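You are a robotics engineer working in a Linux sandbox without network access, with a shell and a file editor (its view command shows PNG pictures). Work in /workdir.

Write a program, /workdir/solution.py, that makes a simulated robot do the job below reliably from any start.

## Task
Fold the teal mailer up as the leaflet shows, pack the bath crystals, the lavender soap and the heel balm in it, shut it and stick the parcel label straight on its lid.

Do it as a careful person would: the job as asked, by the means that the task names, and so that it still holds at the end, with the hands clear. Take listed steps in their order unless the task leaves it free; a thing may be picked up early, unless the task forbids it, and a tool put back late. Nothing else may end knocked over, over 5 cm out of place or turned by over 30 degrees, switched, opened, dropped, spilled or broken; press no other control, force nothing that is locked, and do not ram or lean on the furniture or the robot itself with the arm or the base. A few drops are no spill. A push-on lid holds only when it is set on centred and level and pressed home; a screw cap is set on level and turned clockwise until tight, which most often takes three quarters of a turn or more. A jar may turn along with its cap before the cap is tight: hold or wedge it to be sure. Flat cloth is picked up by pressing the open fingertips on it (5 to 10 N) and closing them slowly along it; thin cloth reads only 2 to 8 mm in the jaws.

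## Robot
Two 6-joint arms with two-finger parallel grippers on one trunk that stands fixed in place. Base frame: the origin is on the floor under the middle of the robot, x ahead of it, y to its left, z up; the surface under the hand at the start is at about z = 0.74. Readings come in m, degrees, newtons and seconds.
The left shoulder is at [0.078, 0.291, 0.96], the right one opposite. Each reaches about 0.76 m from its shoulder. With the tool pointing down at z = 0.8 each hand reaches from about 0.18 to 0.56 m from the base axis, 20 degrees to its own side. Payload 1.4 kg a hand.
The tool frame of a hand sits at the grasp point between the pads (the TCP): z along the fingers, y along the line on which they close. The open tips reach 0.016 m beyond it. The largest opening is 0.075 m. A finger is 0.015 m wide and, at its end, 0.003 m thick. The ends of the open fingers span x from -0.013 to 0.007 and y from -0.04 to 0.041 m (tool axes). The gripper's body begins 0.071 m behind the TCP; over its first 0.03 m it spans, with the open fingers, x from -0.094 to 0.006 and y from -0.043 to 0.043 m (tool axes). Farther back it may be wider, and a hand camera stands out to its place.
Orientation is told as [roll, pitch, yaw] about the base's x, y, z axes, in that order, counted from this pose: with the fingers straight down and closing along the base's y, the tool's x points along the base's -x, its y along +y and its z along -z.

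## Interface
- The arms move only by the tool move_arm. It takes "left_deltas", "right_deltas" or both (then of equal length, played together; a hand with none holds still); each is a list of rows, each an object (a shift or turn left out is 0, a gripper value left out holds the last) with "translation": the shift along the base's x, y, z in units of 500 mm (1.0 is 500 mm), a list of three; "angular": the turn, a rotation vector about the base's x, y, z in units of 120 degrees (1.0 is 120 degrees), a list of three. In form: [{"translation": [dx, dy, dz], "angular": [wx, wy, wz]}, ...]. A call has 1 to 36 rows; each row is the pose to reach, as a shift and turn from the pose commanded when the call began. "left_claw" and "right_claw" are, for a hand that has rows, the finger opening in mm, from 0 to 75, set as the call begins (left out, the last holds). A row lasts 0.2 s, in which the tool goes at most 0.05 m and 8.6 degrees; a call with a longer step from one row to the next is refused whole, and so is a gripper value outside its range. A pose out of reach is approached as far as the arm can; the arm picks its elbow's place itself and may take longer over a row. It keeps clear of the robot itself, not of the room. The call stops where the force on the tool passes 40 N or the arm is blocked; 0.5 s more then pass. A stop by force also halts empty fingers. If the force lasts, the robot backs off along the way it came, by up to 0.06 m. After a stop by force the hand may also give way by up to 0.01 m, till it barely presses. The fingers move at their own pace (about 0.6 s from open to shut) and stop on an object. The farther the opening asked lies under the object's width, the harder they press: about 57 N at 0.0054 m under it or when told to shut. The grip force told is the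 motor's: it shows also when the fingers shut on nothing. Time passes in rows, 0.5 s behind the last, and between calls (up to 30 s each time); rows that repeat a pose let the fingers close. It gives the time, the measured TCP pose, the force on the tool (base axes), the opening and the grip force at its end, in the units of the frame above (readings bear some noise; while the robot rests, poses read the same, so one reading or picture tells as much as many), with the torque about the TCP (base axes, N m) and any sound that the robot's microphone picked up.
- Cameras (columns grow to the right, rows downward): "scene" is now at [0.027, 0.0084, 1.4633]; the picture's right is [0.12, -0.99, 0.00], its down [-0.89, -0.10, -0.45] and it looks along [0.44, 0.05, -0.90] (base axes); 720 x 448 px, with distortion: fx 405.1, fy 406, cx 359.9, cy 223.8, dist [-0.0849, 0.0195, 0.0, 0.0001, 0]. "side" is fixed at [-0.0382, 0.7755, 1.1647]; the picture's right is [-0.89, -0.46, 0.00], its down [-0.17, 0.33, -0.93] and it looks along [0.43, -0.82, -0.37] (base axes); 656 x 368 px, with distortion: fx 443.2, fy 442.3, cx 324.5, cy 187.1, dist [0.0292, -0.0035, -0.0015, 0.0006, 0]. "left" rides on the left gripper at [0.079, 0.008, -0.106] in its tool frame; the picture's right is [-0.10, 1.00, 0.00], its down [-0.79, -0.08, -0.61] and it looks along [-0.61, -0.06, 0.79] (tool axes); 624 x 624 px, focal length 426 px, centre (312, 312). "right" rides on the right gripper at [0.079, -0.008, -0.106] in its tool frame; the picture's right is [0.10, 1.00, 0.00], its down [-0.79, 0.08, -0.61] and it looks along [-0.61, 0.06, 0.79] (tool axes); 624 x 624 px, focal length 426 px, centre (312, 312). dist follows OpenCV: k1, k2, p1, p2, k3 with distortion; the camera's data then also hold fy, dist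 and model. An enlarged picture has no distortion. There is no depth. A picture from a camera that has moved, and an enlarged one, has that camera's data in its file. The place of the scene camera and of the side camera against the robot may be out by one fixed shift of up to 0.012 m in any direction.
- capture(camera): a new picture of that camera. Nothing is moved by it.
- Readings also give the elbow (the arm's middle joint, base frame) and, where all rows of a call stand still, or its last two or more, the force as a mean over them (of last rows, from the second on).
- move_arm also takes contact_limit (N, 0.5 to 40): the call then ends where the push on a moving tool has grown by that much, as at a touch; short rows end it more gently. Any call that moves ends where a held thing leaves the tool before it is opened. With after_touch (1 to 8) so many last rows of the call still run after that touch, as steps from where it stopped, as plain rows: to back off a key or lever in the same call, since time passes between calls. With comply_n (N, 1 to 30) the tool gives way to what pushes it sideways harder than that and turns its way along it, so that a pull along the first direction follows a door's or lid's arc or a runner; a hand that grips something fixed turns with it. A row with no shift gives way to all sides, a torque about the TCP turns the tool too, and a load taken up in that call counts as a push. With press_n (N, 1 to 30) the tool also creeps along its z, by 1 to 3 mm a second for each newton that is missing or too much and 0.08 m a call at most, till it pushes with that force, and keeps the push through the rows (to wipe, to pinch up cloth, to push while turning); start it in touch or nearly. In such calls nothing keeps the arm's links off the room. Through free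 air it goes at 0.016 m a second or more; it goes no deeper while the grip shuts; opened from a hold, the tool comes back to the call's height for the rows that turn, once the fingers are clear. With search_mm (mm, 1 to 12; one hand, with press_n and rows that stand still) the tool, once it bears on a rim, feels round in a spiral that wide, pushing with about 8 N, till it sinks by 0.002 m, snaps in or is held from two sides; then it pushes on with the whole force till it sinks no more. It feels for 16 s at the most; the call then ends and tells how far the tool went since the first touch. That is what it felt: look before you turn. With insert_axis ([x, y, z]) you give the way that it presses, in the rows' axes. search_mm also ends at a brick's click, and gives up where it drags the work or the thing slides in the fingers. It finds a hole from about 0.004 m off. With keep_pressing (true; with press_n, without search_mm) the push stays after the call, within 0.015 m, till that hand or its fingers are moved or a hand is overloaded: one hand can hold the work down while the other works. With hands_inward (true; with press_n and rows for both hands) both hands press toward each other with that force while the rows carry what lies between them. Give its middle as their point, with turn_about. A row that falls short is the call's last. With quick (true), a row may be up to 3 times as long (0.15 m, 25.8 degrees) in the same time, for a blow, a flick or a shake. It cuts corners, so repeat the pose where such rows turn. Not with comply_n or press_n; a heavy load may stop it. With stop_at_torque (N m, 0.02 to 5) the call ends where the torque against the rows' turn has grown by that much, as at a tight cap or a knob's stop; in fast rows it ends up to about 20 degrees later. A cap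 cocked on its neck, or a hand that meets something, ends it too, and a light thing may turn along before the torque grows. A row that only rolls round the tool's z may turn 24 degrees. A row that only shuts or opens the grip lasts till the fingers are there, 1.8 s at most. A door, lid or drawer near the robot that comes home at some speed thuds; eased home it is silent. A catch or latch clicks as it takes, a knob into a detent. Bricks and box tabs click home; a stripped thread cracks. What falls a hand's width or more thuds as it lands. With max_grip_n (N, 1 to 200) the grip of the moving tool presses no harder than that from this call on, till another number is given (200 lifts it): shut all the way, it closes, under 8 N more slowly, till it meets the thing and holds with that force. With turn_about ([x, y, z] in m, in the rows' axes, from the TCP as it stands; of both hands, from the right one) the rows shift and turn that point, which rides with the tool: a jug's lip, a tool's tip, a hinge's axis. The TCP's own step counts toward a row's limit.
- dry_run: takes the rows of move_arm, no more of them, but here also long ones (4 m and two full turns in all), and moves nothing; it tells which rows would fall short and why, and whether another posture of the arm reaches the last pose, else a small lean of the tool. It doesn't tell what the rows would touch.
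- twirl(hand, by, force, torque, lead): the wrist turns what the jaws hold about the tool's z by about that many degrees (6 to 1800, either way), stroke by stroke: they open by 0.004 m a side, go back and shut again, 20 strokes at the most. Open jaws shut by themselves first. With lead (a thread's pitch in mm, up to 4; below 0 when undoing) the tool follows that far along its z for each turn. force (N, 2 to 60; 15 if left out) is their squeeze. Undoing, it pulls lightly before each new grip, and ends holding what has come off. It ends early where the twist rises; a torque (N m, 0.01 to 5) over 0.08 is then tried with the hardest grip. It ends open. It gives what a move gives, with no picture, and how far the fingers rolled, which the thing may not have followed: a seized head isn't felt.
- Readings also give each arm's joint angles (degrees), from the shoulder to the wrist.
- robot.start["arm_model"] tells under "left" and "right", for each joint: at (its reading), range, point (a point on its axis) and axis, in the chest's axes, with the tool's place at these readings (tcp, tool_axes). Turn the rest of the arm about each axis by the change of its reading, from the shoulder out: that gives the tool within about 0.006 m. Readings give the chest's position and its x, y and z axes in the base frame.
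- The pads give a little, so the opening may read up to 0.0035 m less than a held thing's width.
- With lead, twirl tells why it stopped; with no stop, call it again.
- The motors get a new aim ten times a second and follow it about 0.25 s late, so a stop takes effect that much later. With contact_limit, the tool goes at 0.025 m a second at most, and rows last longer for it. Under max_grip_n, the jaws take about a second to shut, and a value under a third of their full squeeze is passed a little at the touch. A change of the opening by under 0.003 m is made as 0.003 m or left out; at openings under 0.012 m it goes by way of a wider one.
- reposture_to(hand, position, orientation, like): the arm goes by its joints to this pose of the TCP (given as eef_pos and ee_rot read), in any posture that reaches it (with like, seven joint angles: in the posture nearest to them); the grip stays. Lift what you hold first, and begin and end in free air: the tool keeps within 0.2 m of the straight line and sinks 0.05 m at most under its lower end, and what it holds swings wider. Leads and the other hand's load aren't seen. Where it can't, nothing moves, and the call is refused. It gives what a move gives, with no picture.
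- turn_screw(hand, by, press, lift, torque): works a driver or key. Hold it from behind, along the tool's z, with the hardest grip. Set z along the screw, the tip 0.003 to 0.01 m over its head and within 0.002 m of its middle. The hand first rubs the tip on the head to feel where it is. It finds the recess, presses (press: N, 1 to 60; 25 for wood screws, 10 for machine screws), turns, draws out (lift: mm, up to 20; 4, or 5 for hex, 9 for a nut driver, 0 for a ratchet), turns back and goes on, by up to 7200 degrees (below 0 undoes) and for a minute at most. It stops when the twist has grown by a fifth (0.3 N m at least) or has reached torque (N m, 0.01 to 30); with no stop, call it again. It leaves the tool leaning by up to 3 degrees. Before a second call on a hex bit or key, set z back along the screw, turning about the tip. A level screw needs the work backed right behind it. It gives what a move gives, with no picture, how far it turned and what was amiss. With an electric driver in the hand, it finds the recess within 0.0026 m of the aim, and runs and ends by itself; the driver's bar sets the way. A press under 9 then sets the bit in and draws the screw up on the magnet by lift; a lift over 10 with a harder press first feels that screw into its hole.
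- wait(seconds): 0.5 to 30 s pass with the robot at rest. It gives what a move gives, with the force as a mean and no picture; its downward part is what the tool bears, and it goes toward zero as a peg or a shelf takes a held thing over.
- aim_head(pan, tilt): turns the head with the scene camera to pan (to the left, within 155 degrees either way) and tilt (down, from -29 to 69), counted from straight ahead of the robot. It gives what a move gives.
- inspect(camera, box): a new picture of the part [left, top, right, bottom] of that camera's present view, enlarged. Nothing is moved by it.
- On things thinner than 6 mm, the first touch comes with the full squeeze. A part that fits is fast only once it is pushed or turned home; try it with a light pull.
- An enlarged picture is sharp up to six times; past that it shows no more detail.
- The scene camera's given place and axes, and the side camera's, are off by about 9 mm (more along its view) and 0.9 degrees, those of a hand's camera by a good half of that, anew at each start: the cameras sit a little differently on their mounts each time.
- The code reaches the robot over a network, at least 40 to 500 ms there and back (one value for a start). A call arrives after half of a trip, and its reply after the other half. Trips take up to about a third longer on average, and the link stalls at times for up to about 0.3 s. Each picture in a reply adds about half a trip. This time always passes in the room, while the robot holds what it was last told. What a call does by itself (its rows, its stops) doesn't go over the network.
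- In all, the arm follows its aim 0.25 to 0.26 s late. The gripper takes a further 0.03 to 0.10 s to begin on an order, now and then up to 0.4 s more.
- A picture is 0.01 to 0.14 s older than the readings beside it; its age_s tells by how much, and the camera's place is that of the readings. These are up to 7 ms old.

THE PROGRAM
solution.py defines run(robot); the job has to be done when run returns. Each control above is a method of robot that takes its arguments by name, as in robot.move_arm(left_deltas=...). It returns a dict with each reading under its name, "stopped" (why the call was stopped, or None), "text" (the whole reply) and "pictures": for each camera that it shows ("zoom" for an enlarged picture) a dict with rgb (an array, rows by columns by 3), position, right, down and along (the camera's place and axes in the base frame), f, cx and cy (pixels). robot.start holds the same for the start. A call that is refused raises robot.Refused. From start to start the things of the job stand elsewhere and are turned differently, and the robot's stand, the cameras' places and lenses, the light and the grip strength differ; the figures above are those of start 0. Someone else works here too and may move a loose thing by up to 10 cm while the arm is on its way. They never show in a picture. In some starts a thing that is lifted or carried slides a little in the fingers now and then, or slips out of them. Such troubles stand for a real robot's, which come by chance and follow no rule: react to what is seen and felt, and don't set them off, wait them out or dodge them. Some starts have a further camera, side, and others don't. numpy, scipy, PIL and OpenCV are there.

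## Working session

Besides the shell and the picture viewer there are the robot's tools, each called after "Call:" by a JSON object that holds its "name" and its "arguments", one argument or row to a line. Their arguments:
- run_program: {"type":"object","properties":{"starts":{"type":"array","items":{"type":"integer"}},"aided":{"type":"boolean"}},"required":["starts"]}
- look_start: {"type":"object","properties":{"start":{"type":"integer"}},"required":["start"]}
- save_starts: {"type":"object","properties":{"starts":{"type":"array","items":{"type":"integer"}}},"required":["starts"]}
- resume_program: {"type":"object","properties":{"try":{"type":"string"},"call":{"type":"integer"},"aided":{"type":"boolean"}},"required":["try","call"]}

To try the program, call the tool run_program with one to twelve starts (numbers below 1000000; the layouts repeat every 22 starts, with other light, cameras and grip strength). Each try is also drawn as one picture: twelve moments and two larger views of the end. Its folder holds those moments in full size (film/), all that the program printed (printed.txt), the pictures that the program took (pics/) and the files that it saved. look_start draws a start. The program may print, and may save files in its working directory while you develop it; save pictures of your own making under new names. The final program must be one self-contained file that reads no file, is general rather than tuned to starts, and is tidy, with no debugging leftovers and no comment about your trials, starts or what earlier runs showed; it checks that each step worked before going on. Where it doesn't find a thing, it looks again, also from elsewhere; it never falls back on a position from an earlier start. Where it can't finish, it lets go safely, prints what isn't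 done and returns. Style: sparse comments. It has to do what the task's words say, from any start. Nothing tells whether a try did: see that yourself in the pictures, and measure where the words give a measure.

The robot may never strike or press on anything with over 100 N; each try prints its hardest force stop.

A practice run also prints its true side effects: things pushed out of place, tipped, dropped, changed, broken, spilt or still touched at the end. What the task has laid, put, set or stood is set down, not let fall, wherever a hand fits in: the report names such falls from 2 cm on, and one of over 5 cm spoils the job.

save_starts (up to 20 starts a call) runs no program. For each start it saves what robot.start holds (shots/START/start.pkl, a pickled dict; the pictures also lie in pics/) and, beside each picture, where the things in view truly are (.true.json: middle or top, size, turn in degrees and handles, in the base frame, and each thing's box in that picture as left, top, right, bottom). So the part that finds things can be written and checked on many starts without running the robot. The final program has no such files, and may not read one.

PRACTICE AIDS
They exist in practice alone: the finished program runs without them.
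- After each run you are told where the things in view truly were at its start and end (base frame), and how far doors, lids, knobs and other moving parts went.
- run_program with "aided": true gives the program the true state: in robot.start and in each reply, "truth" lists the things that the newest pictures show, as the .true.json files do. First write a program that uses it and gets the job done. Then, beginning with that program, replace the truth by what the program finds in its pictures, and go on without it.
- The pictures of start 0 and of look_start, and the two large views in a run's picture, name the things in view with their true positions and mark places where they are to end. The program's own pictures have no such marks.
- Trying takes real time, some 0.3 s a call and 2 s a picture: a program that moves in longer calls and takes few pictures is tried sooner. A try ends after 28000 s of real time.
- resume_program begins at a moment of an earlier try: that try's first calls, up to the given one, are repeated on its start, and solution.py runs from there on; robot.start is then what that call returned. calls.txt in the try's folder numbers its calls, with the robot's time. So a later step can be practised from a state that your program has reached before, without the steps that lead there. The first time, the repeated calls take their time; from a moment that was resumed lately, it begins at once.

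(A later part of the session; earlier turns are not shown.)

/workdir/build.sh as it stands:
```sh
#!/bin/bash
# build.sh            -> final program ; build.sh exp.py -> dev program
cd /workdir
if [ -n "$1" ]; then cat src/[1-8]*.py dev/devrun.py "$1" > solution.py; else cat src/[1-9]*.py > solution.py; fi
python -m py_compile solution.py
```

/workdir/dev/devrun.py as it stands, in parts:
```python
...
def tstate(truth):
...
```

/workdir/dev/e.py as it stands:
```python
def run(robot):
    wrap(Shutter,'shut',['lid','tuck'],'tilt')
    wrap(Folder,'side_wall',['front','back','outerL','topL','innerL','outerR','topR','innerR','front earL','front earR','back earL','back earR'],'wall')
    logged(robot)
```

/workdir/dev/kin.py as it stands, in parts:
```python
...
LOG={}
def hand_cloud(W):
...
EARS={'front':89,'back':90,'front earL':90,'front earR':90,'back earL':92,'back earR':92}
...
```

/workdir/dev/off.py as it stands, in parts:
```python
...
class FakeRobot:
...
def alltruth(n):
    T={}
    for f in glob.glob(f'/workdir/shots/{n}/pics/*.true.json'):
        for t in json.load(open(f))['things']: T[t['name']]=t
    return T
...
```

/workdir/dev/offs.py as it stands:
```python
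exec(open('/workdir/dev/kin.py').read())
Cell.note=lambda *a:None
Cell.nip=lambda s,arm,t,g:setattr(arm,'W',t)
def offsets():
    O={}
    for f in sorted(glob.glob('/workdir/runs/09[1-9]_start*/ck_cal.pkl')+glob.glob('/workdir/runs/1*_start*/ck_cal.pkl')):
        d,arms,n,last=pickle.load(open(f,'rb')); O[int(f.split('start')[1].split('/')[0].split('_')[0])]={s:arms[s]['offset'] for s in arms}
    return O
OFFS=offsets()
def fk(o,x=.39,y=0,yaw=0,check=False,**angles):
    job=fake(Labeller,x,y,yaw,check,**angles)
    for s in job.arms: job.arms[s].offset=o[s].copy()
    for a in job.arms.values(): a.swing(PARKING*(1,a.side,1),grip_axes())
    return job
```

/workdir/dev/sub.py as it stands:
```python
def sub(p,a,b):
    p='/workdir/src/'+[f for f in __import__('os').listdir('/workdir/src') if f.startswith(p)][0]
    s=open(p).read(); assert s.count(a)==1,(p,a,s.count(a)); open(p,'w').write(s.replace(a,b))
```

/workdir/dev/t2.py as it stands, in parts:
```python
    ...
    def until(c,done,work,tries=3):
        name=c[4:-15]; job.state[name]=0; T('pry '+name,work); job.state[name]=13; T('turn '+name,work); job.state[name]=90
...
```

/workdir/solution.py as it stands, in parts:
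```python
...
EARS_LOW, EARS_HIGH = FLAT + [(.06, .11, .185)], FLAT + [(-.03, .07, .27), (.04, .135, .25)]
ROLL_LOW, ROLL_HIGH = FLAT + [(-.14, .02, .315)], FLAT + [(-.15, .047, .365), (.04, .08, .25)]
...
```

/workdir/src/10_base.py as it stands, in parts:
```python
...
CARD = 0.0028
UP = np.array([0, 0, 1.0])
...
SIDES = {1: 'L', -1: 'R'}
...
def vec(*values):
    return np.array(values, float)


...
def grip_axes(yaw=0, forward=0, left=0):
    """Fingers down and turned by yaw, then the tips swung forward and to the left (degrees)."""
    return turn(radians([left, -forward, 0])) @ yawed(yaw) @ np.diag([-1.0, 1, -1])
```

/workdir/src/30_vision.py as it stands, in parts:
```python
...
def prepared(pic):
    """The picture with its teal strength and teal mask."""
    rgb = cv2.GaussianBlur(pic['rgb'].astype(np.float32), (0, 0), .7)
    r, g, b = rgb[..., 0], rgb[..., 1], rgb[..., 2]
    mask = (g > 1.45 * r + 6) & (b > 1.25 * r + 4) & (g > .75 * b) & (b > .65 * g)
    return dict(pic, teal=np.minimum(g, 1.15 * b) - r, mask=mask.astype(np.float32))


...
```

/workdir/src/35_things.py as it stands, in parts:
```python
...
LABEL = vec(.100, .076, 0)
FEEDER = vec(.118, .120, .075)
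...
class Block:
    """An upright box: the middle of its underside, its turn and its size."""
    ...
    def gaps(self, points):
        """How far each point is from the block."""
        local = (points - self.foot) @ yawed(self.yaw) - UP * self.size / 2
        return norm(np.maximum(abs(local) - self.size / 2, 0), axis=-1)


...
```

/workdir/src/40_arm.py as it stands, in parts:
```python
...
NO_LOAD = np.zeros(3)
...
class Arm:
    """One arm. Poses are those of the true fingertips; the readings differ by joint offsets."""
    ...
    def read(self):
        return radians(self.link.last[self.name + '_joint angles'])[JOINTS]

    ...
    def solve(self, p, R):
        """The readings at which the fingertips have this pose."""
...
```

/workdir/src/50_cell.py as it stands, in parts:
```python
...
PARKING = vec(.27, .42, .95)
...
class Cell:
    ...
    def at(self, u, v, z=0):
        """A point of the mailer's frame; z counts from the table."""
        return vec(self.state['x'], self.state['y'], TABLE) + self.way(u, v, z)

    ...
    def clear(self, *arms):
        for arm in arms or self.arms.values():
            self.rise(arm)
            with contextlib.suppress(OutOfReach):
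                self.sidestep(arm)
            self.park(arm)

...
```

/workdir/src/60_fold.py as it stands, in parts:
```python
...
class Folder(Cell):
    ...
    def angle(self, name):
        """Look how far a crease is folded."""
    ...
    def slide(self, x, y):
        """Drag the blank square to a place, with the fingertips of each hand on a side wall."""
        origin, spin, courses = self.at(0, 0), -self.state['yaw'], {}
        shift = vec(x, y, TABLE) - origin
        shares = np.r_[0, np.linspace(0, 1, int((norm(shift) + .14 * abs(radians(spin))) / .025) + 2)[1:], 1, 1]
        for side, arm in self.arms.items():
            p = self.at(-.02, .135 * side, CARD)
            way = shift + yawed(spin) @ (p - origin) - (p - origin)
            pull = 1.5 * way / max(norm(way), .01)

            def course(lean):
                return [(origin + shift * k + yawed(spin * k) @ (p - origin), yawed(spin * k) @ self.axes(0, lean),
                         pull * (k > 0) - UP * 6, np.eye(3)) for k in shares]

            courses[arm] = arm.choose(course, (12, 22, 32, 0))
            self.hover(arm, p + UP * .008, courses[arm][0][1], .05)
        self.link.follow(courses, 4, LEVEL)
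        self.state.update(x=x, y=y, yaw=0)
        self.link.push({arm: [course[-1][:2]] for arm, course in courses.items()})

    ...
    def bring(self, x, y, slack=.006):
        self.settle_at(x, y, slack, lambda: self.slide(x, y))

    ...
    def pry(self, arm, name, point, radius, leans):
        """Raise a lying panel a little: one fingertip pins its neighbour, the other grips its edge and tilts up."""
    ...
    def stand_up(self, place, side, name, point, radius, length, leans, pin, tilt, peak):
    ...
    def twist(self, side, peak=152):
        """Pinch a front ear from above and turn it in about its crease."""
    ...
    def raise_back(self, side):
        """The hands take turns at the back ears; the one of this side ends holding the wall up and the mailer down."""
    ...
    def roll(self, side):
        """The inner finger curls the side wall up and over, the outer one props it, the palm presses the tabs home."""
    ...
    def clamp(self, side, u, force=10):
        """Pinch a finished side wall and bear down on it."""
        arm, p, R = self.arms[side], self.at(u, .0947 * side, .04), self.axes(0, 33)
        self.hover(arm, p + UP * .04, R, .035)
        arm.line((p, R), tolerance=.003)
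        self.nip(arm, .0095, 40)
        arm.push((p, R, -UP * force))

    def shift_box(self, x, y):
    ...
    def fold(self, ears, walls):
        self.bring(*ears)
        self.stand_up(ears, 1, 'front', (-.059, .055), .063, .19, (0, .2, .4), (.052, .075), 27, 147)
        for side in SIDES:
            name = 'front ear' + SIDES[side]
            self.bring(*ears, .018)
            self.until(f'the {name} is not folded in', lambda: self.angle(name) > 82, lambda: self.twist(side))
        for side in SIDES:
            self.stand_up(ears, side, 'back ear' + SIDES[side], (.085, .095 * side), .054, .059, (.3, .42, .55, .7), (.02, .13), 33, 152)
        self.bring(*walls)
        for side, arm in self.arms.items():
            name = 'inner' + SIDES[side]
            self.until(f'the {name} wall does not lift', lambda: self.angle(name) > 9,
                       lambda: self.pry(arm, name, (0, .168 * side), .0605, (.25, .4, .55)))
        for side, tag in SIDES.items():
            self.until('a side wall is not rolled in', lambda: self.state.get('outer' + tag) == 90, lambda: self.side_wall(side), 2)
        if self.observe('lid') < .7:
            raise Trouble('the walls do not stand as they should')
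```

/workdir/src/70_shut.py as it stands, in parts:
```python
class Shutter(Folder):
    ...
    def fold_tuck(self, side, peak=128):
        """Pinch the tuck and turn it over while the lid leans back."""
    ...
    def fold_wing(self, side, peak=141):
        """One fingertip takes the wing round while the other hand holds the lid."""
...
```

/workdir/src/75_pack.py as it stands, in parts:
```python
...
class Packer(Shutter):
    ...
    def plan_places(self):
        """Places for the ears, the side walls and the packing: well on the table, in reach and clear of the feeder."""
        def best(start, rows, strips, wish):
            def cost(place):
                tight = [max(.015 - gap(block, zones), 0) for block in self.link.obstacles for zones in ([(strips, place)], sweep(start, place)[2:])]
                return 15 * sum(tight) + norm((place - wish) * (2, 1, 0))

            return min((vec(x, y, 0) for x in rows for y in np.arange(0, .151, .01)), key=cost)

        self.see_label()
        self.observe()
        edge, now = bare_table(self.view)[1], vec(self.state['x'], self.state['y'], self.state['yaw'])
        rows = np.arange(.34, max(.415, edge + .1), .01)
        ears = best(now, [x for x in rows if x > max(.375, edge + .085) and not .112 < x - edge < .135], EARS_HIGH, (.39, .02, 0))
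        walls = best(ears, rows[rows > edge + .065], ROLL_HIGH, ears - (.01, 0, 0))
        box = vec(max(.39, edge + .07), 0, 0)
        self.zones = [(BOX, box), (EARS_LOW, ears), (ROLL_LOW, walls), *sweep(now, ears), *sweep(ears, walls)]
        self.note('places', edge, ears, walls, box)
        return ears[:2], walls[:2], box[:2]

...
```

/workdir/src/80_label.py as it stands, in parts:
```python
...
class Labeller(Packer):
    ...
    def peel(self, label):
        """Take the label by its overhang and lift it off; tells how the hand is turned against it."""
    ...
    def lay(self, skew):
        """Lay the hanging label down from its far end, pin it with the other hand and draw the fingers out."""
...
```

```bash
cd /workdir; python - <<'E'
exec(open('/workdir/dev/sub.py').read())
sub('60','''        self.stand_up(ears, 1, 'front', (-.059, .055), .063, .19, (0, .2, .4), (.052, .075), 27, 147)
        for side in SIDES:
            name = 'front ear' + SIDES[side]
            self.bring(*ears, .018)
            self.until(f'the {name} is not folded in', lambda: self.angle(name) > 82, lambda: self.twist(side))
''','''        side = 1 if ears[1] < .075 else -1
        self.stand_up(ears, side, 'front', (-.059, .055 * side), .063, .19, (0, .2, .4), (.052, .075), 27, 147)
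        for side in SIDES:
            name, slacks = 'front ear' + SIDES[side], iter((.018, .008, .008))
            self.until(f'the {name} is not folded in', lambda: self.angle(name) > 82,
                       lambda: self.bring(*ears, next(slacks)) or self.twist(side))
''')
sub('75','''            return min((vec(x, y, 0) for x in rows for y in np.arange(0, .151, .01)), key=cost)''',
'''            return min((vec(x, y, 0) for x in rows for y in np.arange(0, min(widest, .52 - x) + .001, .01)), key=cost)''')
sub('75','def best(start, rows, strips, wish):','def best(start, rows, widest, strips, wish):')
sub('75','''x > max(.375, edge + .085) and not .112 < x - edge < .135], EARS_HIGH''','''x > max(.365, edge + .085) and not .112 < x - edge < .135], .13, EARS_HIGH''')
sub('75','rows[rows > edge + .065], ROLL_HIGH','rows[rows > edge + .065], .15, ROLL_HIGH')
E
python dev/plan.py | cut -c1-200
cat > dev/t3.py <<'E'
exec(open('/workdir/dev/t2.py').read().split("if __name__")[0])
def two(a):
    n,x,y,yaw=a; out=[]
    job=fk(OFFS[n],x,y,yaw,**{**EARS,'back':0})
    def T(name,f):
        LOG.update(gap=1,rows=0,calls=0,near={})
        try: f(); job.clear()
        except Trouble as e:
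            if 'click' not in str(e): out.append((name,str(e)[4:50]))
            for arm in job.arms.values(): arm.goal=arm.solve(PARKING*(1,arm.side,1),grip_axes()); arm.load=NO_LOAD
        if LOG['gap']<.004: out.append((name,'gap%.0f'%(LOG['gap']*1e3)))
    for s,arm in job.arms.items(): T('inner%d'%s,lambda:job.pry(arm,'inner'+SIDES[s],(0,.168*s),.0605,(.25,.4,.55)))
    Arm.width=lambda s:.009
    def click(): job.link.clicks+=1; return [0,0,0]
    Arm.force=lambda s:click()
    T('rollL',lambda:(job.raise_back(-1),job.roll(1))); T('rollR',lambda:(job.clamp(1,.005),job.roll(-1)))
    return a,out
def go(f,jobs):
  with Pool(2) as p:
    C=collections.defaultdict(list)
    for a,out in p.map(f,jobs):
        for name,e in out: C[a[1:],name].append((a[0],e))
  for k,v in sorted(C.items()): print(k,len(v),v[:1])
go(one,[(n,.355,y,0) for n in list(OFFS)[::4] for y in (-.015,.04,.085)]); print('walls')
go(two,[(n,x,y,0) for n in list(OFFS)[::4] for x,y in((.335,0),(.335,.08),(.335,.155),(.36,.155),(.38,.155),(.40,.13),(.425,.1),(.425,0))])
E
time python dev/t3.py
```

```text
0 e0.214 (0.39,0.02) (0.38,0.02) (0.39,0.00) t1.2 room16 sw105,93,82,72,62,54 h:l0>(0.41,-0.42) b:l30>(0.52,0.40) | skew0
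1 e0.290 (0.39,0.02) (0.38,0.02) (0.39,0.00) t0.8 room81 sw64,82,98,106,113,123 l:l30>(0.42,0.43) h:l30>(0.46,-0.42) b:l30>(0.49,0.35) | skew0
2 e0.258 (0.40,0.02) (0.39,0.02) (0.39,0.00) t0.8 room60 sw9,39,71,82,96,110 l:l30>(0.42,0.41) | skew0
3 e0.278 (0.38,0.02) (0.37,0.02) (0.39,0.00) t0.7 room38 sw83,90,100,103,92,82 h:l30>(0.41,-0.40) | skew0
4 e0.334 (0.42,0.02) (0.41,0.02) (0.40,0.00) t0.3 room75 sw134,126,112,111,119,93 h:l30>(0.42,-0.39) b:l30>(0.41,0.41) | skew0
5 e0.242 (0.39,0.02) (0.37,0.04) (0.39,0.00) t1.0 room15 sw130,127,124,122,119,117 l:l30>(0.46,0.40) h:l30>(0.34,-0.47) | skew0
6 e0.266 (0.37,0.02) (0.36,0.02) (0.39,0.00) t0.8 room32 sw109,101,97,94,94,97 h:l30>(0.42,-0.39) | l:DRAG(-0.08,0.00) skew0
7 e0.270 (0.38,0.02) (0.37,0.02) (0.39,0.00) t1.0 room32 sw132,129,128,123,105,89 b:l30>(0.36,0.43) | skew0
8 e0.222 (0.37,0.13) (0.36,0.13) (0.39,0.00) t1.2 room9 sw0,2,19,38,57,77 l:l30>(0.52,0.40) b:l30>(0.46,0.49) | skew0
9 e0.258 (0.40,0.02) (0.39,0.02) (0.39,0.00) t0.9 room18 sw129,116,103,91,78,66 h:l30>(0.42,-0.39) | skew-20
10 e0.254 (0.39,0.02) (0.38,0.02) (0.39,0.00) t0.9 room69 sw138,134,130,128,127,127 l:l30>(0.46,0.46) h:l30>(0.41,-0.39) | skew0
11 e0.254 (0.39,0.02) (0.38,0.02) (0.39,0.00) t0.9 room100 sw34,62,81,100,125,152 b:l30>(0.42,0.41) | skew0
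12 e0.246 (0.39,0.12) (0.37,0.14) (0.39,0.00) t0.9 room19 sw29,51,73,86,81,78 l:l15>(0.42,0.52) h:l30>(0.42,-0.39) | skew0
13 e0.218 (0.39,0.03) (0.38,0.03) (0.39,0.00) t1.1 room21 sw22,33,46,58,71,86 l:l30>(0.44,0.41) | skew0
14 e0.218 (0.37,0.05) (0.36,0.05) (0.39,0.00) t1.2 room16 sw54,58,62,66,71,76 | skew0
15 e0.266 (0.37,0.02) (0.36,0.02) (0.39,0.00) t0.9 room70 sw159,152,145,138,131,124 h:l30>(0.42,-0.39) | skew0
16 e0.298 (0.39,0.02) (0.38,0.02) (0.39,0.00) t0.6 room35 sw101,96,92,89,86,84 h:l30>(0.42,-0.40) l:l30>(0.42,0.41) | b:DRAG(-0.08,-0.01) skew0
17 e0.218 (0.39,0.02) (0.38,0.02) (0.39,0.00) t0.8 room20 sw142,129,116,104,92,81 h:l30>(0.42,-0.39) | skew-20
18 e0.254 (0.39,0.13) (0.38,0.13) (0.39,0.00) t1.0 room2 sw19,31,43,48,44,40 h:l30>(0.42,-0.39) l:l30>(0.52,0.41) | b:l42>(0.41,0.38) skew0
19 e0.274 (0.38,0.02) (0.37,0.02) (0.39,0.00) t0.9 room24 sw76,76,80,75,58,41 l:l30>(0.47,0.38) b:l30>(0.36,0.41) | skew0
20 e0.290 (0.39,0.03) (0.38,0.03) (0.39,0.00) t0.7 room17 sw66,70,83,97,95,76 l:DRAG(0.00,0.04) | l:DRAG(-0.14,0.02) skew0
21 e0.306 (0.40,0.02) (0.39,0.02) (0.39,0.00) t0.6 room45 sw81,85,81,69,57,45 h:l42>(0.42,-0.39) | skew0
((0.355, 0.085, 0), 'turn front') 5 [(1, 'left hand cannot reach [0.237 0.14  0.758]')]
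walls
((0.38, 0.155, 0), 'rollL') 5 [(1, 'right hand cannot reach [0.473 0.06  0.82 ]')]
((0.4, 0.13, 0), 'rollL') 5 [(1, 'right hand cannot reach [0.493 0.035 0.82 ]')]
((0.425, 0.1, 0), 'rollL') 5 [(1, 'right hand cannot reach [0.518 0.005 0.82 ]')]
real	0m47.347s
user	1m27.260s
sys	0m0.271s
```

```bash
cd /workdir; python - <<'E'
exec(open('/workdir/dev/sub.py').read())
sub('75','def best(start, rows, widest, strips, wish):','def best(start, rows, reach, strips, wish):')
sub('75','min(widest, .52 - x) + .001','min(.14, reach - x) + .001')
sub('75','''.135], .13, EARS_HIGH, (.39, .02, 0))''','''.135], .52, EARS_HIGH, (.393, .02, 0))''')
sub('75','.065], .15, ROLL_HIGH','.065], .51, ROLL_HIGH')
E
cat > dev/full.py <<'E'
# offline replay of the folding near the feeder: reach + gap to the feeder
exec(open('/workdir/dev/offs.py').read())
from multiprocessing import Pool
def full(a):
    n,dx,dy=a; T=alltruth(n); m=tstate(list(T.values())); out=[]
    job=fk(OFFS[list(OFFS)[n%len(OFFS)]],m['x'],m['y'],m['yaw'])
    t=T['parcel label']; label=Block(t['centre'],t['yaw']+90,LABEL)
    edge=bt0(prepared(FakeRobot(n).start['pictures']['scene']))[1]
    job.link.obstacles=[Block(label.at(.034,0,-FEEDER[2]),label.yaw,FEEDER),Block(label.at(0,0,-FEEDER[2]),label.yaw,LABEL+UP*FEEDER[2])]
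    globals()['bare_table']=lambda p:(0,edge); job.see_label=lambda:label; job.observe=lambda *a,**k:1
    ears,walls,box=job.plan_places()
    def watch(a,p,R):
        C=hand_cloud(a.W)[0]@R.T+p; LOG['f']=min(LOG['f'],*[b.gaps(C).min() for b in job.link.obstacles])
    job.watch=watch
    def S(name,f):
        LOG.update(gap=1,rows=0,calls=0,near={},f=1)
        try: f(); job.clear()
        except Trouble as e:
            out.append(name+'!'+str(e)[4:50])
            for arm in job.arms.values(): arm.goal=arm.solve(PARKING*(1,arm.side,1),grip_axes()); arm.load=NO_LOAD
        if LOG['gap']<.004: out.append(name+' gap%.0f'%(LOG['gap']*1e3))
        if LOG['f']<.012: out.append(name+' f%.0f'%(LOG['f']*1e3))
    Arm.width=lambda s:s.W+.02
    S('slide',lambda:job.slide(*ears)); job.state.update(x=ears[0]+dx,y=ears[1]+dy,yaw=0)
    job.bring=lambda *a:None
    def until(c,done,work,tries=3):
        name=c[4:-15]; job.state[name]=0; S('pry '+name,work); job.state[name]=13; S('turn '+name,work); job.state[name]=90
    job.until=until; side = 1 if ears[1] < .075 else -1
    job.stand_up(ears, side, 'front', (-.059, .055*side), .063, .19, (0, .2, .4), (.052, .075), 27, 147)
    for s in SIDES: job.state['front ear'+SIDES[s]]=0; S('twist%d'%s,lambda:job.twist(s))
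    for side in SIDES: job.stand_up(ears, side, 'back ear' + SIDES[side], (.085, .095 * side), .054, .059, (.3, .42, .55, .7), (.02, .13), 33, 152)
    S('slide2',lambda:job.slide(*walls)); job.state.update(x=walls[0]+dx/2,y=walls[1]+dy/2,yaw=0)
    for s,arm in job.arms.items(): S('inner%d'%s,lambda:job.pry(arm,'inner'+SIDES[s],(0,.168*s),.0605,(.25,.4,.55)))
    Arm.width=lambda s:.009
    def click(): job.link.clicks+=1; return [0,0,0]
    Arm.force=lambda s:click()
    S('rollL',lambda:(job.raise_back(-1),job.roll(1))); S('rollR',lambda:(job.clamp(1,.005),job.roll(-1)))
    job.until=lambda c,d,w,*a:w(); job.settle_at=lambda x,y,s,w:w()
    S('shift',lambda:job.shift_box(*box)); job.state.update(x=box[0]+dx,y=dy,lid=-3)
    S('wingL',lambda:job.fold_wing(1)); S('wingR',lambda:job.fold_wing(-1)); S('tuck',lambda:job.fold_tuck(1))
    job.state.update(lid=91,tuck=89); sk=[]
    S('peel',lambda:sk.append(job.peel(label))); S('lay',lambda:job.lay(sk[0]))
    return '%d %s (%.2f,%.2f) (%.2f,%.2f) '%(n,a[1:],*ears,*walls)+'; '.join(o for o in out if not o.startswith('peel f'))
bt0=bare_table
if __name__=='__main__':
    with Pool(2) as p:
        for r in p.map(full,[(n,.007,-.007) for n in range(22)]+[(n,0,0) for n in(8,18)]): print(r)
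E
time python dev/full.py
```

```text
0 (0.007, -0.007) (0.39,0.02) (0.38,0.02) 
1 (0.007, -0.007) (0.39,0.02) (0.38,0.02) lay gap-1
2 (0.007, -0.007) (0.40,0.02) (0.39,0.02) lay gap2
3 (0.007, -0.007) (0.38,0.02) (0.37,0.02) lay gap3
4 (0.007, -0.007) (0.42,0.02) (0.41,0.02) lay gap3
5 (0.007, -0.007) (0.39,0.02) (0.37,0.04) lay gap-3
6 (0.007, -0.007) (0.41,0.05) (0.40,0.05) lay gap-2
7 (0.007, -0.007) (0.38,0.02) (0.37,0.02) lay gap4
8 (0.007, -0.007) (0.38,0.14) (0.37,0.14) 
9 (0.007, -0.007) (0.40,0.02) (0.39,0.02) lay gap-5
10 (0.007, -0.007) (0.39,0.02) (0.38,0.02) lay gap-10
11 (0.007, -0.007) (0.39,0.02) (0.38,0.02) 
12 (0.007, -0.007) (0.39,0.12) (0.37,0.14) lay gap-8
13 (0.007, -0.007) (0.39,0.03) (0.38,0.03) lay gap1
14 (0.007, -0.007) (0.37,0.05) (0.36,0.05) lay gap-5
15 (0.007, -0.007) (0.41,0.02) (0.40,0.02) lay gap-4
16 (0.007, -0.007) (0.39,0.02) (0.38,0.02) lay gap-8
17 (0.007, -0.007) (0.39,0.02) (0.38,0.02) turn back earR f10
18 (0.007, -0.007) (0.39,0.13) (0.38,0.13) lay gap4
19 (0.007, -0.007) (0.38,0.02) (0.37,0.02) 
20 (0.007, -0.007) (0.39,0.03) (0.38,0.03) lay gap-1
21 (0.007, -0.007) (0.40,0.02) (0.39,0.02) lay gap2
8 (0, 0) (0.38,0.14) (0.37,0.14) 
18 (0, 0) (0.39,0.13) (0.38,0.13) 
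real	1m51.216s
user	3m32.581s
sys	0m0.402s
```

```bash
cd /workdir; python - <<'E'
exec(open('/workdir/dev/sub.py').read())
sub('60','p = self.at(-.02, .135 * side, CARD)','p = self.at(-.02, .14 * side, CARD)')
sub('60','courses[arm][0][1], .05)','courses[arm][0][1], .03)')
E
grep -H TROUBLE runs/09[26]_start*/log.txt | grep -v "cannot reach\|no room" | cut -c6-170; grep -E "^CK|aside|pick|in box" runs/096_start16/log.txt | cut -c1-130
```

```text
092_start16/log.txt:57 TROUBLE the heel balm is not where it was (459,49,-17.0) lid=-90
092_start16/log.txt:68 TROUBLE the heel balm is not where it was (459,49,-17.0) lid=-90
092_start16/log.txt:79 TROUBLE the heel balm is not where it was (459,49,-17.0) lid=-90
092_start16/log.txt:90 TROUBLE the heel balm is not where it was (459,49,-17.0) lid=-90
092_start16/log.txt:101 TROUBLE the heel balm is not where it was (459,49,-17.0) lid=-90
092_start16/log.txt:112 TROUBLE the heel balm is not where it was (459,49,-17.0) lid=-90
092_start16/log.txt:123 TROUBLE the heel balm is not where it was (459,49,-17.0) lid=-90
092_start16/log.txt:134 TROUBLE the heel balm is not where it was (459,49,-17.0) lid=-90
092_start3/log.txt:57 TROUBLE the heel balm is not where it was (436,49,-30.0) 
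092_start4/log.txt:601 TROUBLE the tabs of a side wall did not click home (415,15,3.0) front=82 innerR=14
092_start4/log.txt:721 TROUBLE the tabs of a side wall did not click home (483,48,-36.0) back=80 beR=54 front=84 innerR=14 outerR=5
092_start7/log.txt:588 TROUBLE the carton slipped out of the fingers (401,-3,0.0) 
092_start7/log.txt:599 TROUBLE the bath crystals is not where it was (401,-3,0.0) 
092_start8/log.txt:84 TROUBLE the bath crystals is not where it was (362,6,16.0) 
096_start12/log.txt:54 TROUBLE the lavender soap is not where it was (425,105,-30.0) 
096_start13/log.txt:540 TROUBLE the carton slipped out of the fingers (405,-6,0.0) 
096_start13/log.txt:581 TROUBLE the carton slipped out of the fingers (405,-6,0.0) 
096_start14/log.txt:544 TROUBLE the lavender soap is not where it was (379,-14,-3.0) 
096_start14/log.txt:563 TROUBLE the carton slipped out of the fingers (379,-14,-3.0) 
096_start15/log.txt:523 TROUBLE the bath crystals is not where it was (390,-1,0.0) 
096_start15/log.txt:584 TROUBLE the carton slipped out of the fingers (390,-1,0.0) 
096_start16/log.txt:668 TROUBLE the tabs of a side wall did not click home (427,20,-4.0) front=84 innerL=70 innerR=14 lid=-2
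CK cal 50 | est (457,35,-18.6)  | true (459,49,-17.0) 
54 aside heel balm (np.float64(19.253953280815328), 15) [ 0.408 -0.404  0.74 ] 
57 pick heel balm [ 0.3305 -0.3411  0.74  ] 19.254 [-0.0077 -0.0016  0.    ] 18.908 
76 aside lavender soap (np.float64(330.4847990608606), 30) [0.424 0.412 0.74 ] 
79 pick lavender soap [0.3541 0.2941 0.74  ] 150.485 [-0.0017 -0.0013  0.    ] 149.888 
CK room 98 | est (457,35,-18.6)  | true (459,49,-17.0) 
CK wall 395 | est (408,19,-1.3) beL=96 beR=94 front=86 innerL=12 innerR=11 | true (410,31,1.0) beL=96 front=81 innerL=14 innerR=14
CK wall673 673 | est (422,8,-4.4) beL=96 beR=94 front=86 innerL=12 innerR=11 | true (420,18,-4.0) back=45 front=82 innerL=65 inner
CK wall800 800 | est (428,-2,-12.8) beR=94 innerR=11 | true (430,17,-9.0) back=86 beR=86 innerR=14
CK fold 865 | est (430,6,-11.3)  | true (432,19,-9.0) 
883 in box bath crystals 0 1.000 -1.000 
900 in box bath crystals 0 1.000 -1.000 
904 pick bath crystals [0.6031 0.3296 0.74  ] 120.353 [ 0.0018 -0.0052  0.    ] 119.214 
922 in box bath crystals 976 0.008 0.061 
923 in box lavender soap 0 1.000 -1.000 
927 pick lavender soap [0.4206 0.4117 0.74  ] 17.132 [-0.0007 -0.0018  0.    ] 17.052 
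944 in box lavender soap 790 -0.056 -0.008 
945 in box heel balm 0 1.000 -1.000 
949 pick heel balm [ 0.4111 -0.4003  0.74  ] 163.908 [-0.009 -0.001  0.   ] 163.218 
966 in box heel balm 803 0.008 0.050 
CK pack 966 | est (390,0,0.2)  | true (391,12,2.0) 
CK tilt 1082 | est (379,-2,0.2) lid=19 tuck=76 wingL=96 wingR=92 | true (381,10,2.0) lid=18 wingL=91 wingR=91
CK close 1123 | est (375,-2,1.0) lid=91 tuck=89 wingL=96 wingR=92 | true (377,10,3.0) lid=92 wingR=91
CK stick 1185 | est (387,-4,-0.3) lid=91 tuck=89 wingL=96 wingR=92 | true (389,8,1.0) lid=92 wingR=91
```

```bash
cd /workdir; for s in 4 12 16 21; do echo == $s; grep -E "WATCH|seat|angle front " runs/096_start$s/log.txt | cut -c1-110 | head -16; done
```

```text
== 4
149 angle front -1.107 true None @(410,21,2)
166 angle front 17.258 true 18.194872338766785 @(410,21,2)
197 angle front 86.000 true 86.1 @(414,23,0) line 0.41@86 fit-ok 66..124
197 angle front earL -6.775 true -9.8 @(414,23,0)
224 angle front earL 92.000 true 91.0 @(414,23,0) line 0.50@92 fit-ok -10..124
224 angle front earR -5.764 true -9.8 @(414,23,0)
254 angle front earR 92.000 true 90.0 @(414,23,1) line 0.51@92 fit-ok -10..124
255 WATCH front 87 until work pry hover swing free play play
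346 WATCH front 84 bring settle_at until slide follow push play
347 WATCH front 82 bring settle_at until slide follow push play
441 seat 0.009 31.200 2 
498 seat 0.009 29.100 2 
512 WATCH front 89 fold observe clear rise line free play play
== 12
154 angle front 0.111 true 0.0 @(398,111,-4)
171 angle front 12.877 true 13.1 @(399,110,-4)
204 angle front 88.000 true 88.2 @(401,111,-5) line 0.50@88 fit-ok 66..124
218 angle front earL -13.259 true -15.0 @(398,112,-3)
246 angle front earL 92.000 true 90.8 @(398,112,-3) line 0.57@92 fit-ok -10..124
246 angle front earR -13.325 true None @(398,112,-3)
273 angle front earR 92.000 true None @(395,112,-4) line 0.57@92 fit-ok -10..124
274 WATCH front 88 until work pry hover swing free play play
369 WATCH front 84 bring settle_at until slide follow push play
484 seat 0.009 29.000 2 
528 seat 0.017 4.900 0 
541 seat 0.009 32.700 2 
555 WATCH front 89 fold observe clear rise line free play play
== 16
144 angle front 0.169 true None @(421,21,-3)
158 angle front 16.650 true None @(423,20,-4)
189 angle front 86.000 true 87.13401601740114 @(426,22,-5) line 0.46@86 fit-ok 64..124
204 angle front earL -10.398 true -12.8 @(421,21,-3)
231 angle front earL 92.000 true 90.4 @(421,22,-3) line 0.52@92 fit-ok -10..124
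231 angle front earR -10.317 true -12.8 @(421,22,-3)
258 angle front earR 90.000 true 90.5 @(422,20,-3) line 0.60@90 fit-ok -10..124
259 WATCH front 86 until work pry hover swing free play play
351 WATCH front 83 bring settle_at until slide follow push play
457 seat 0.008 29.200 0 
471 seat 0.008 30.600 0 
486 seat 0.008 33.700 0 
520 seat 0.009 27.700 0 
531 seat 0.009 29.900 0 
544 seat 0.009 32.700 0 
578 seat 0.009 27.100 0 
== 21
106 angle front -2.378 true None @(410,24,1)
117 angle front 14.270 true None @(412,24,1)
150 angle front 86.000 true 86.4 @(415,26,-0) line 0.46@86 fit-ok 66..124
150 angle front earL -7.325 true -10.8 @(415,26,-0)
177 angle front earL 90.000 true 90.8 @(414,26,-0) line 0.57@90 fit-ok -10..124
177 angle front earR -7.832 true -10.8 @(414,26,-0)
204 angle front earR 92.000 true 90.8 @(414,26,-0) line 0.50@92 fit-ok -10..124
205 WATCH front 86 until work pry hover swing free play play
299 WATCH front 84 bring settle_at until slide follow push play
394 seat 0.009 28.700 0 
409 seat 0.009 3.300 2 
465 seat 0.018 7.500 0 
480 seat 0.009 31.500 2 
493 WATCH front 89 fold observe clear rise line free play play
```

```bash
cd /workdir; ./build.sh dev/e.py
```

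```text
(no output)
```

Call:
{"name": "run_program", "arguments": {
  "starts": [31,32,36,39,40,42,22,25,27,33,38,41],
  "aided": true
}}

```text
start 31: the program ran to its end; ended at 1671 s after 830 calls; force stops 1, the hardest at 43 N; side effects: none; picture: runs/098_start31/film.png
truly, at the start (base frame, m): teal mailer middle [0.392, 0.098, 0.741], turned -94.0 degrees; bath crystals middle [0.552, 0.482, 0.748], turned 148.0 degrees; teal mailer inside top [0.396, 0.097, 0.743], turned -94.0 degrees; lavender soap middle [0.58, 0.33, 0.748], turned 148.0 degrees; heel balm middle [0.462, -0.228, 0.748], turned -18.0 degrees; parcel label middle [0.587, -0.288, 0.815], turned -50.0 degrees; teal mailer left outer wall middle [0.4, 0.227, 0.741], turned to -0.0 degrees (shut 90.0, open 0.0); teal mailer left wall top middle [0.402, 0.262, 0.741], turned to 0.0 degrees (shut 90.0, open 0.0); teal mailer left front ear middle [0.31, 0.224, 0.741], turned to -0.0 degrees (shut 90.0, open 0.0); teal mailer left inner wall middle [0.404, 0.296, 0.741], turned to 0.0 degrees (shut 90.0, open 0.0); teal mailer left back ear middle [0.488, 0.213, 0.741], turned to 0.0 degrees (shut 90.0, open 0.0); teal mailer front wall middle [0.302, 0.103, 0.741], turned to 0.0 degrees (shut 90.0, open 0.0); teal mailer back wall middle [0.482, 0.092, 0.741], turned to -0.0 degrees (shut 90.0, open 0.0); teal mailer left lid wing middle [0.578, 0.197, 0.741], turned to 0.0 degrees (shut 90.0, open 0.0); teal mailer lid middle [0.571, 0.086, 0.741], turned to -0.0 degrees (shut 90.0, open 0.0); teal mailer right front ear middle [0.295, -0.018, 0.741], turned to -0.0 degrees (shut 90.0, open 0.0)
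truly, at the end (base frame, m): teal mailer middle [0.383, -0.018, 0.741], turned -91.0 degrees; bath crystals middle [0.387, 0.017, 0.751], turned 178.0 degrees; teal mailer inside top [0.387, -0.018, 0.743], turned -91.0 degrees; lavender soap middle [0.38, -0.05, 0.751], turned 180.0 degrees; heel balm middle [0.39, 0.013, 0.767], turned -2.0 degrees; parcel label middle [0.385, -0.036, 0.805], turned -91.0 degrees; teal mailer right wall top middle [0.382, -0.113, 0.805], turned to 89.1 degrees (shut 90.0, open 0.0); teal mailer left wall top middle [0.384, 0.078, 0.805], turned to 88.9 degrees (shut 90.0, open 0.0); teal mailer right front ear middle [0.349, -0.112, 0.772], turned to 89.5 degrees (shut 90.0, open 0.0); teal mailer left front ear middle [0.351, 0.078, 0.772], turned to 89.5 degrees (shut 90.0, open 0.0); teal mailer right outer wall middle [0.382, -0.116, 0.773], turned to 89.6 degrees (shut 90.0, open 0.0); teal mailer left outer wall middle [0.384, 0.081, 0.773], turned to 89.6 degrees (shut 90.0, open 0.0); teal mailer right inner wall middle [0.382, -0.109, 0.774], turned to 90.2 degrees (shut 90.0, open 0.0); teal mailer left inner wall middle [0.384, 0.074, 0.774], turned to 90.4 degrees (shut 90.0, open 0.0); teal mailer left lid wing middle [0.385, 0.069, 0.779], turned to 90.1 degrees (shut 90.0, open 0.0); teal mailer right lid wing middle [0.383, -0.102, 0.779], turned to 97.3 degrees (shut 90.0, open 0.0)
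truly, parts that move: teal mailer left outer wall turns from 90 (shut) to 0 (open) degrees: -0 at the start, -0.3 to 90.4 on the way, 89.6 at the end; teal mailer left wall top turns from 90 (shut) to 0 (open) degrees: 0 at the start, 0 to 98.7 on the way, 88.9 at the end; teal mailer left front ear turns from 90 (shut) to 0 (open) degrees: -0 at the start, -24.4 to 151.4 on the way, 89.5 at the end; teal mailer left inner wall turns from 90 (shut) to 0 (open) degrees: 0 at the start, 0 to 109.2 on the way, 90.4 at the end; teal mailer left back ear turns from 90 (shut) to 0 (open) degrees: 0 at the start, 0 to 159.6 on the way, 89.5 at the end; teal mailer front wall turns from 90 (shut) to 0 (open) degrees: 0 at the start, 0 to 145.1 on the way, 89.5 at the end; teal mailer back wall turns from 90 (shut) to 0 (open) degrees: -0 at the start, -0 to 91.2 on the way, 90.8 at the end; teal mailer left lid wing turns from 90 (shut) to 0 (open) degrees: 0 at the start, 0 to 150.9 on the way, 90.1 at the end
DONE 830 t=1670 real 2015

start 32: the program ran to its end; ended at 1779 s after 850 calls; force stops 0; side effects: none; picture: runs/098_start32/film.png
truly, at the start (base frame, m): teal mailer middle [0.444, 0.052, 0.741], turned -88.0 degrees; bath crystals middle [0.583, 0.31, 0.748], turned 137.0 degrees; teal mailer inside top [0.448, 0.053, 0.743], turned -88.0 degrees; lavender soap middle [0.416, 0.357, 0.748], turned 74.0 degrees; heel balm middle [0.434, -0.247, 0.748], turned -126.0 degrees; parcel label middle [0.551, -0.366, 0.815], turned -120.0 degrees; teal mailer left front ear middle [0.351, 0.171, 0.741], turned to -0.0 degrees (shut 90.0, open 0.0); teal mailer left outer wall middle [0.44, 0.182, 0.741], turned to -0.0 degrees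 (shut 90.0, open 0.0); teal mailer left wall top middle [0.438, 0.217, 0.741], turned to 0.0 degrees (shut 90.0, open 0.0); teal mailer left inner wall middle [0.437, 0.251, 0.741], turned to 0.0 degrees (shut 90.0, open 0.0); teal mailer front wall middle [0.354, 0.049, 0.741], turned to 0.0 degrees (shut 90.0, open 0.0); teal mailer left back ear middle [0.529, 0.177, 0.741], turned to 0.0 degrees (shut 90.0, open 0.0); teal mailer back wall middle [0.535, 0.055, 0.741], turned to -0.0 degrees (shut 90.0, open 0.0); teal mailer right front ear middle [0.359, -0.072, 0.741], turned to -0.0 degrees (shut 90.0, open 0.0); teal mailer left lid wing middle [0.62, 0.169, 0.741], turned to 0.0 degrees (shut 90.0, open 0.0); teal mailer right outer wall middle [0.448, -0.078, 0.741], turned to -0.0 degrees (shut 90.0, open 0.0)
truly, at the end (base frame, m): teal mailer middle [0.393, -0.003, 0.741], turned -89.0 degrees; bath crystals middle [0.402, 0.03, 0.751], turned -179.0 degrees; teal mailer inside top [0.397, -0.003, 0.743], turned -89.0 degrees; lavender soap middle [0.398, -0.036, 0.751], turned 3.0 degrees; heel balm middle [0.402, 0.027, 0.767], turned -178.0 degrees; parcel label middle [0.392, -0.026, 0.804], turned -89.0 degrees; label feeder middle [0.579, -0.382, 0.777], turned -120.0 degrees; teal mailer right wall top middle [0.395, -0.098, 0.805], turned to 89.3 degrees (shut 90.0, open 0.0); teal mailer right front ear middle [0.362, -0.099, 0.772], turned to 89.5 degrees (shut 90.0, open 0.0); teal mailer right outer wall middle [0.395, -0.101, 0.773], turned to 89.6 degrees (shut 90.0, open 0.0); teal mailer left wall top middle [0.391, 0.092, 0.805], turned to 87.3 degrees (shut 90.0, open 0.0); teal mailer right inner wall middle [0.395, -0.094, 0.774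], turned to 90.0 degrees (shut 90.0, open 0.0); teal mailer right lid wing middle [0.396, -0.09, 0.779], turned to 89.1 degrees (shut 90.0, open 0.0); teal mailer left front ear middle [0.358, 0.092, 0.772], turned to 89.5 degrees (shut 90.0, open 0.0); teal mailer right back ear middle [0.427, -0.097, 0.771], turned to 89.5 degrees (shut 90.0, open 0.0); teal mailer left outer wall middle [0.391, 0.096, 0.773], turned to 89.6 degrees (shut 90.0, open 0.0)
truly, parts that move: teal mailer left front ear turns from 90 (shut) to 0 (open) degrees: -0 at the start, -22.6 to 151.4 on the way, 89.5 at the end; teal mailer left outer wall turns from 90 (shut) to 0 (open) degrees: -0 at the start, -0.1 to 90.4 on the way, 89.6 at the end; teal mailer left wall top turns from 90 (shut) to 0 (open) degrees: 0 at the start, 0 to 98.7 on the way, 87.3 at the end; teal mailer left inner wall turns from 90 (shut) to 0 (open) degrees: 0 at the start, 0 to 112.1 on the way, 92 at the end; teal mailer front wall turns from 90 (shut) to 0 (open) degrees: 0 at the start, 0 to 144.5 on the way, 89.4 at the end; teal mailer left back ear turns from 90 (shut) to 0 (open) degrees: 0 at the start, 0 to 160.5 on the way, 89.5 at the end; teal mailer back wall turns from 90 (shut) to 0 (open) degrees: -0 at the start, -0.1 to 91.2 on the way, 90.8 at the end; teal mailer right front ear turns from 90 (shut) to 0 (open) degrees: -0 at the start, -22.6 to 150.6 on the way, 89.5 at the end
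DONE 850 t=1778 real 2112

start 36: the program ran to its end; ended at 1689 s after 838 calls; force stops 1, the hardest at 46 N; side effects: none; picture: runs/098_start36/film.png
truly, at the start (base frame, m): teal mailer middle [0.41, 0.072, 0.741], turned -103.0 degrees; bath crystals middle [0.462, 0.385, 0.748], turned -147.0 degrees; teal mailer inside top [0.414, 0.071, 0.743], turned -103.0 degrees; lavender soap middle [0.606, 0.334, 0.748], turned -55.0 degrees; heel balm middle [0.338, -0.334, 0.748], turned -79.0 degrees; parcel label middle [0.565, -0.228, 0.815], turned -118.0 degrees; teal mailer left front ear middle [0.351, 0.21, 0.741], turned to -0.0 degrees (shut 90.0, open 0.0); teal mailer right front ear middle [0.296, -0.026, 0.741], turned to -0.0 degrees (shut 90.0, open 0.0); teal mailer right wall top middle [0.372, -0.089, 0.741], turned to 0.0 degrees (shut 90.0, open 0.0); teal mailer right inner wall middle [0.365, -0.122, 0.741], turned to 0.0 degrees (shut 90.0, open 0.0); teal mailer right outer wall middle [0.38, -0.055, 0.741], turned to -0.0 degrees (shut 90.0, open 0.0); teal mailer left wall top middle [0.447, 0.232, 0.741], turned to 0.0 degrees (shut 90.0, open 0.0); teal mailer left outer wall middle [0.439, 0.198, 0.741], turned to -0.0 degrees (shut 90.0, open 0.0); teal mailer left inner wall middle [0.455, 0.266, 0.741], turned to 0.0 degrees (shut 90.0, open 0.0); teal mailer front wall middle [0.322, 0.092, 0.741], turned to 0.0 degrees (shut 90.0, open 0.0); teal mailer right back ear middle [0.469, -0.067, 0.741], turned to 0.0 degrees (shut 90.0, open 0.0)
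truly, at the end (base frame, m): teal mailer middle [0.38, -0.017, 0.741], turned -92.0 degrees; bath crystals middle [0.384, 0.015, 0.751], turned 177.0 degrees; teal mailer inside top [0.384, -0.018, 0.743], turned -92.0 degrees; lavender soap middle [0.379, -0.051, 0.751], turned -2.0 degrees; heel balm middle [0.391, 0.011, 0.767], turned -3.0 degrees; parcel label middle [0.385, -0.04, 0.805], turned -92.0 degrees; teal mailer right wall top middle [0.376, -0.113, 0.805], turned to 89.6 degrees (shut 90.0, open 0.0); teal mailer right front ear middle [0.343, -0.111, 0.772], turned to 89.5 degrees (shut 90.0, open 0.0); teal mailer left wall top middle [0.384, 0.078, 0.805], turned to 87.3 degrees (shut 90.0, open 0.0); teal mailer right outer wall middle [0.376, -0.116, 0.773], turned to 89.6 degrees (shut 90.0, open 0.0); teal mailer left front ear middle [0.351, 0.079, 0.772], turned to 89.5 degrees (shut 90.0, open 0.0); teal mailer right inner wall middle [0.377, -0.109, 0.774], turned to 89.8 degrees (shut 90.0, open 0.0); teal mailer left outer wall middle [0.384, 0.081, 0.773], turned to 89.6 degrees (shut 90.0, open 0.0); teal mailer right lid wing middle [0.378, -0.103, 0.779], turned to 94.0 degrees (shut 90.0, open 0.0); teal mailer left inner wall middle [0.384, 0.074, 0.774], turned to 92.0 degrees (shut 90.0, open 0.0); teal mailer right back ear middle [0.409, -0.114, 0.771], turned to 89.5 degrees (shut 90.0, open 0.0)
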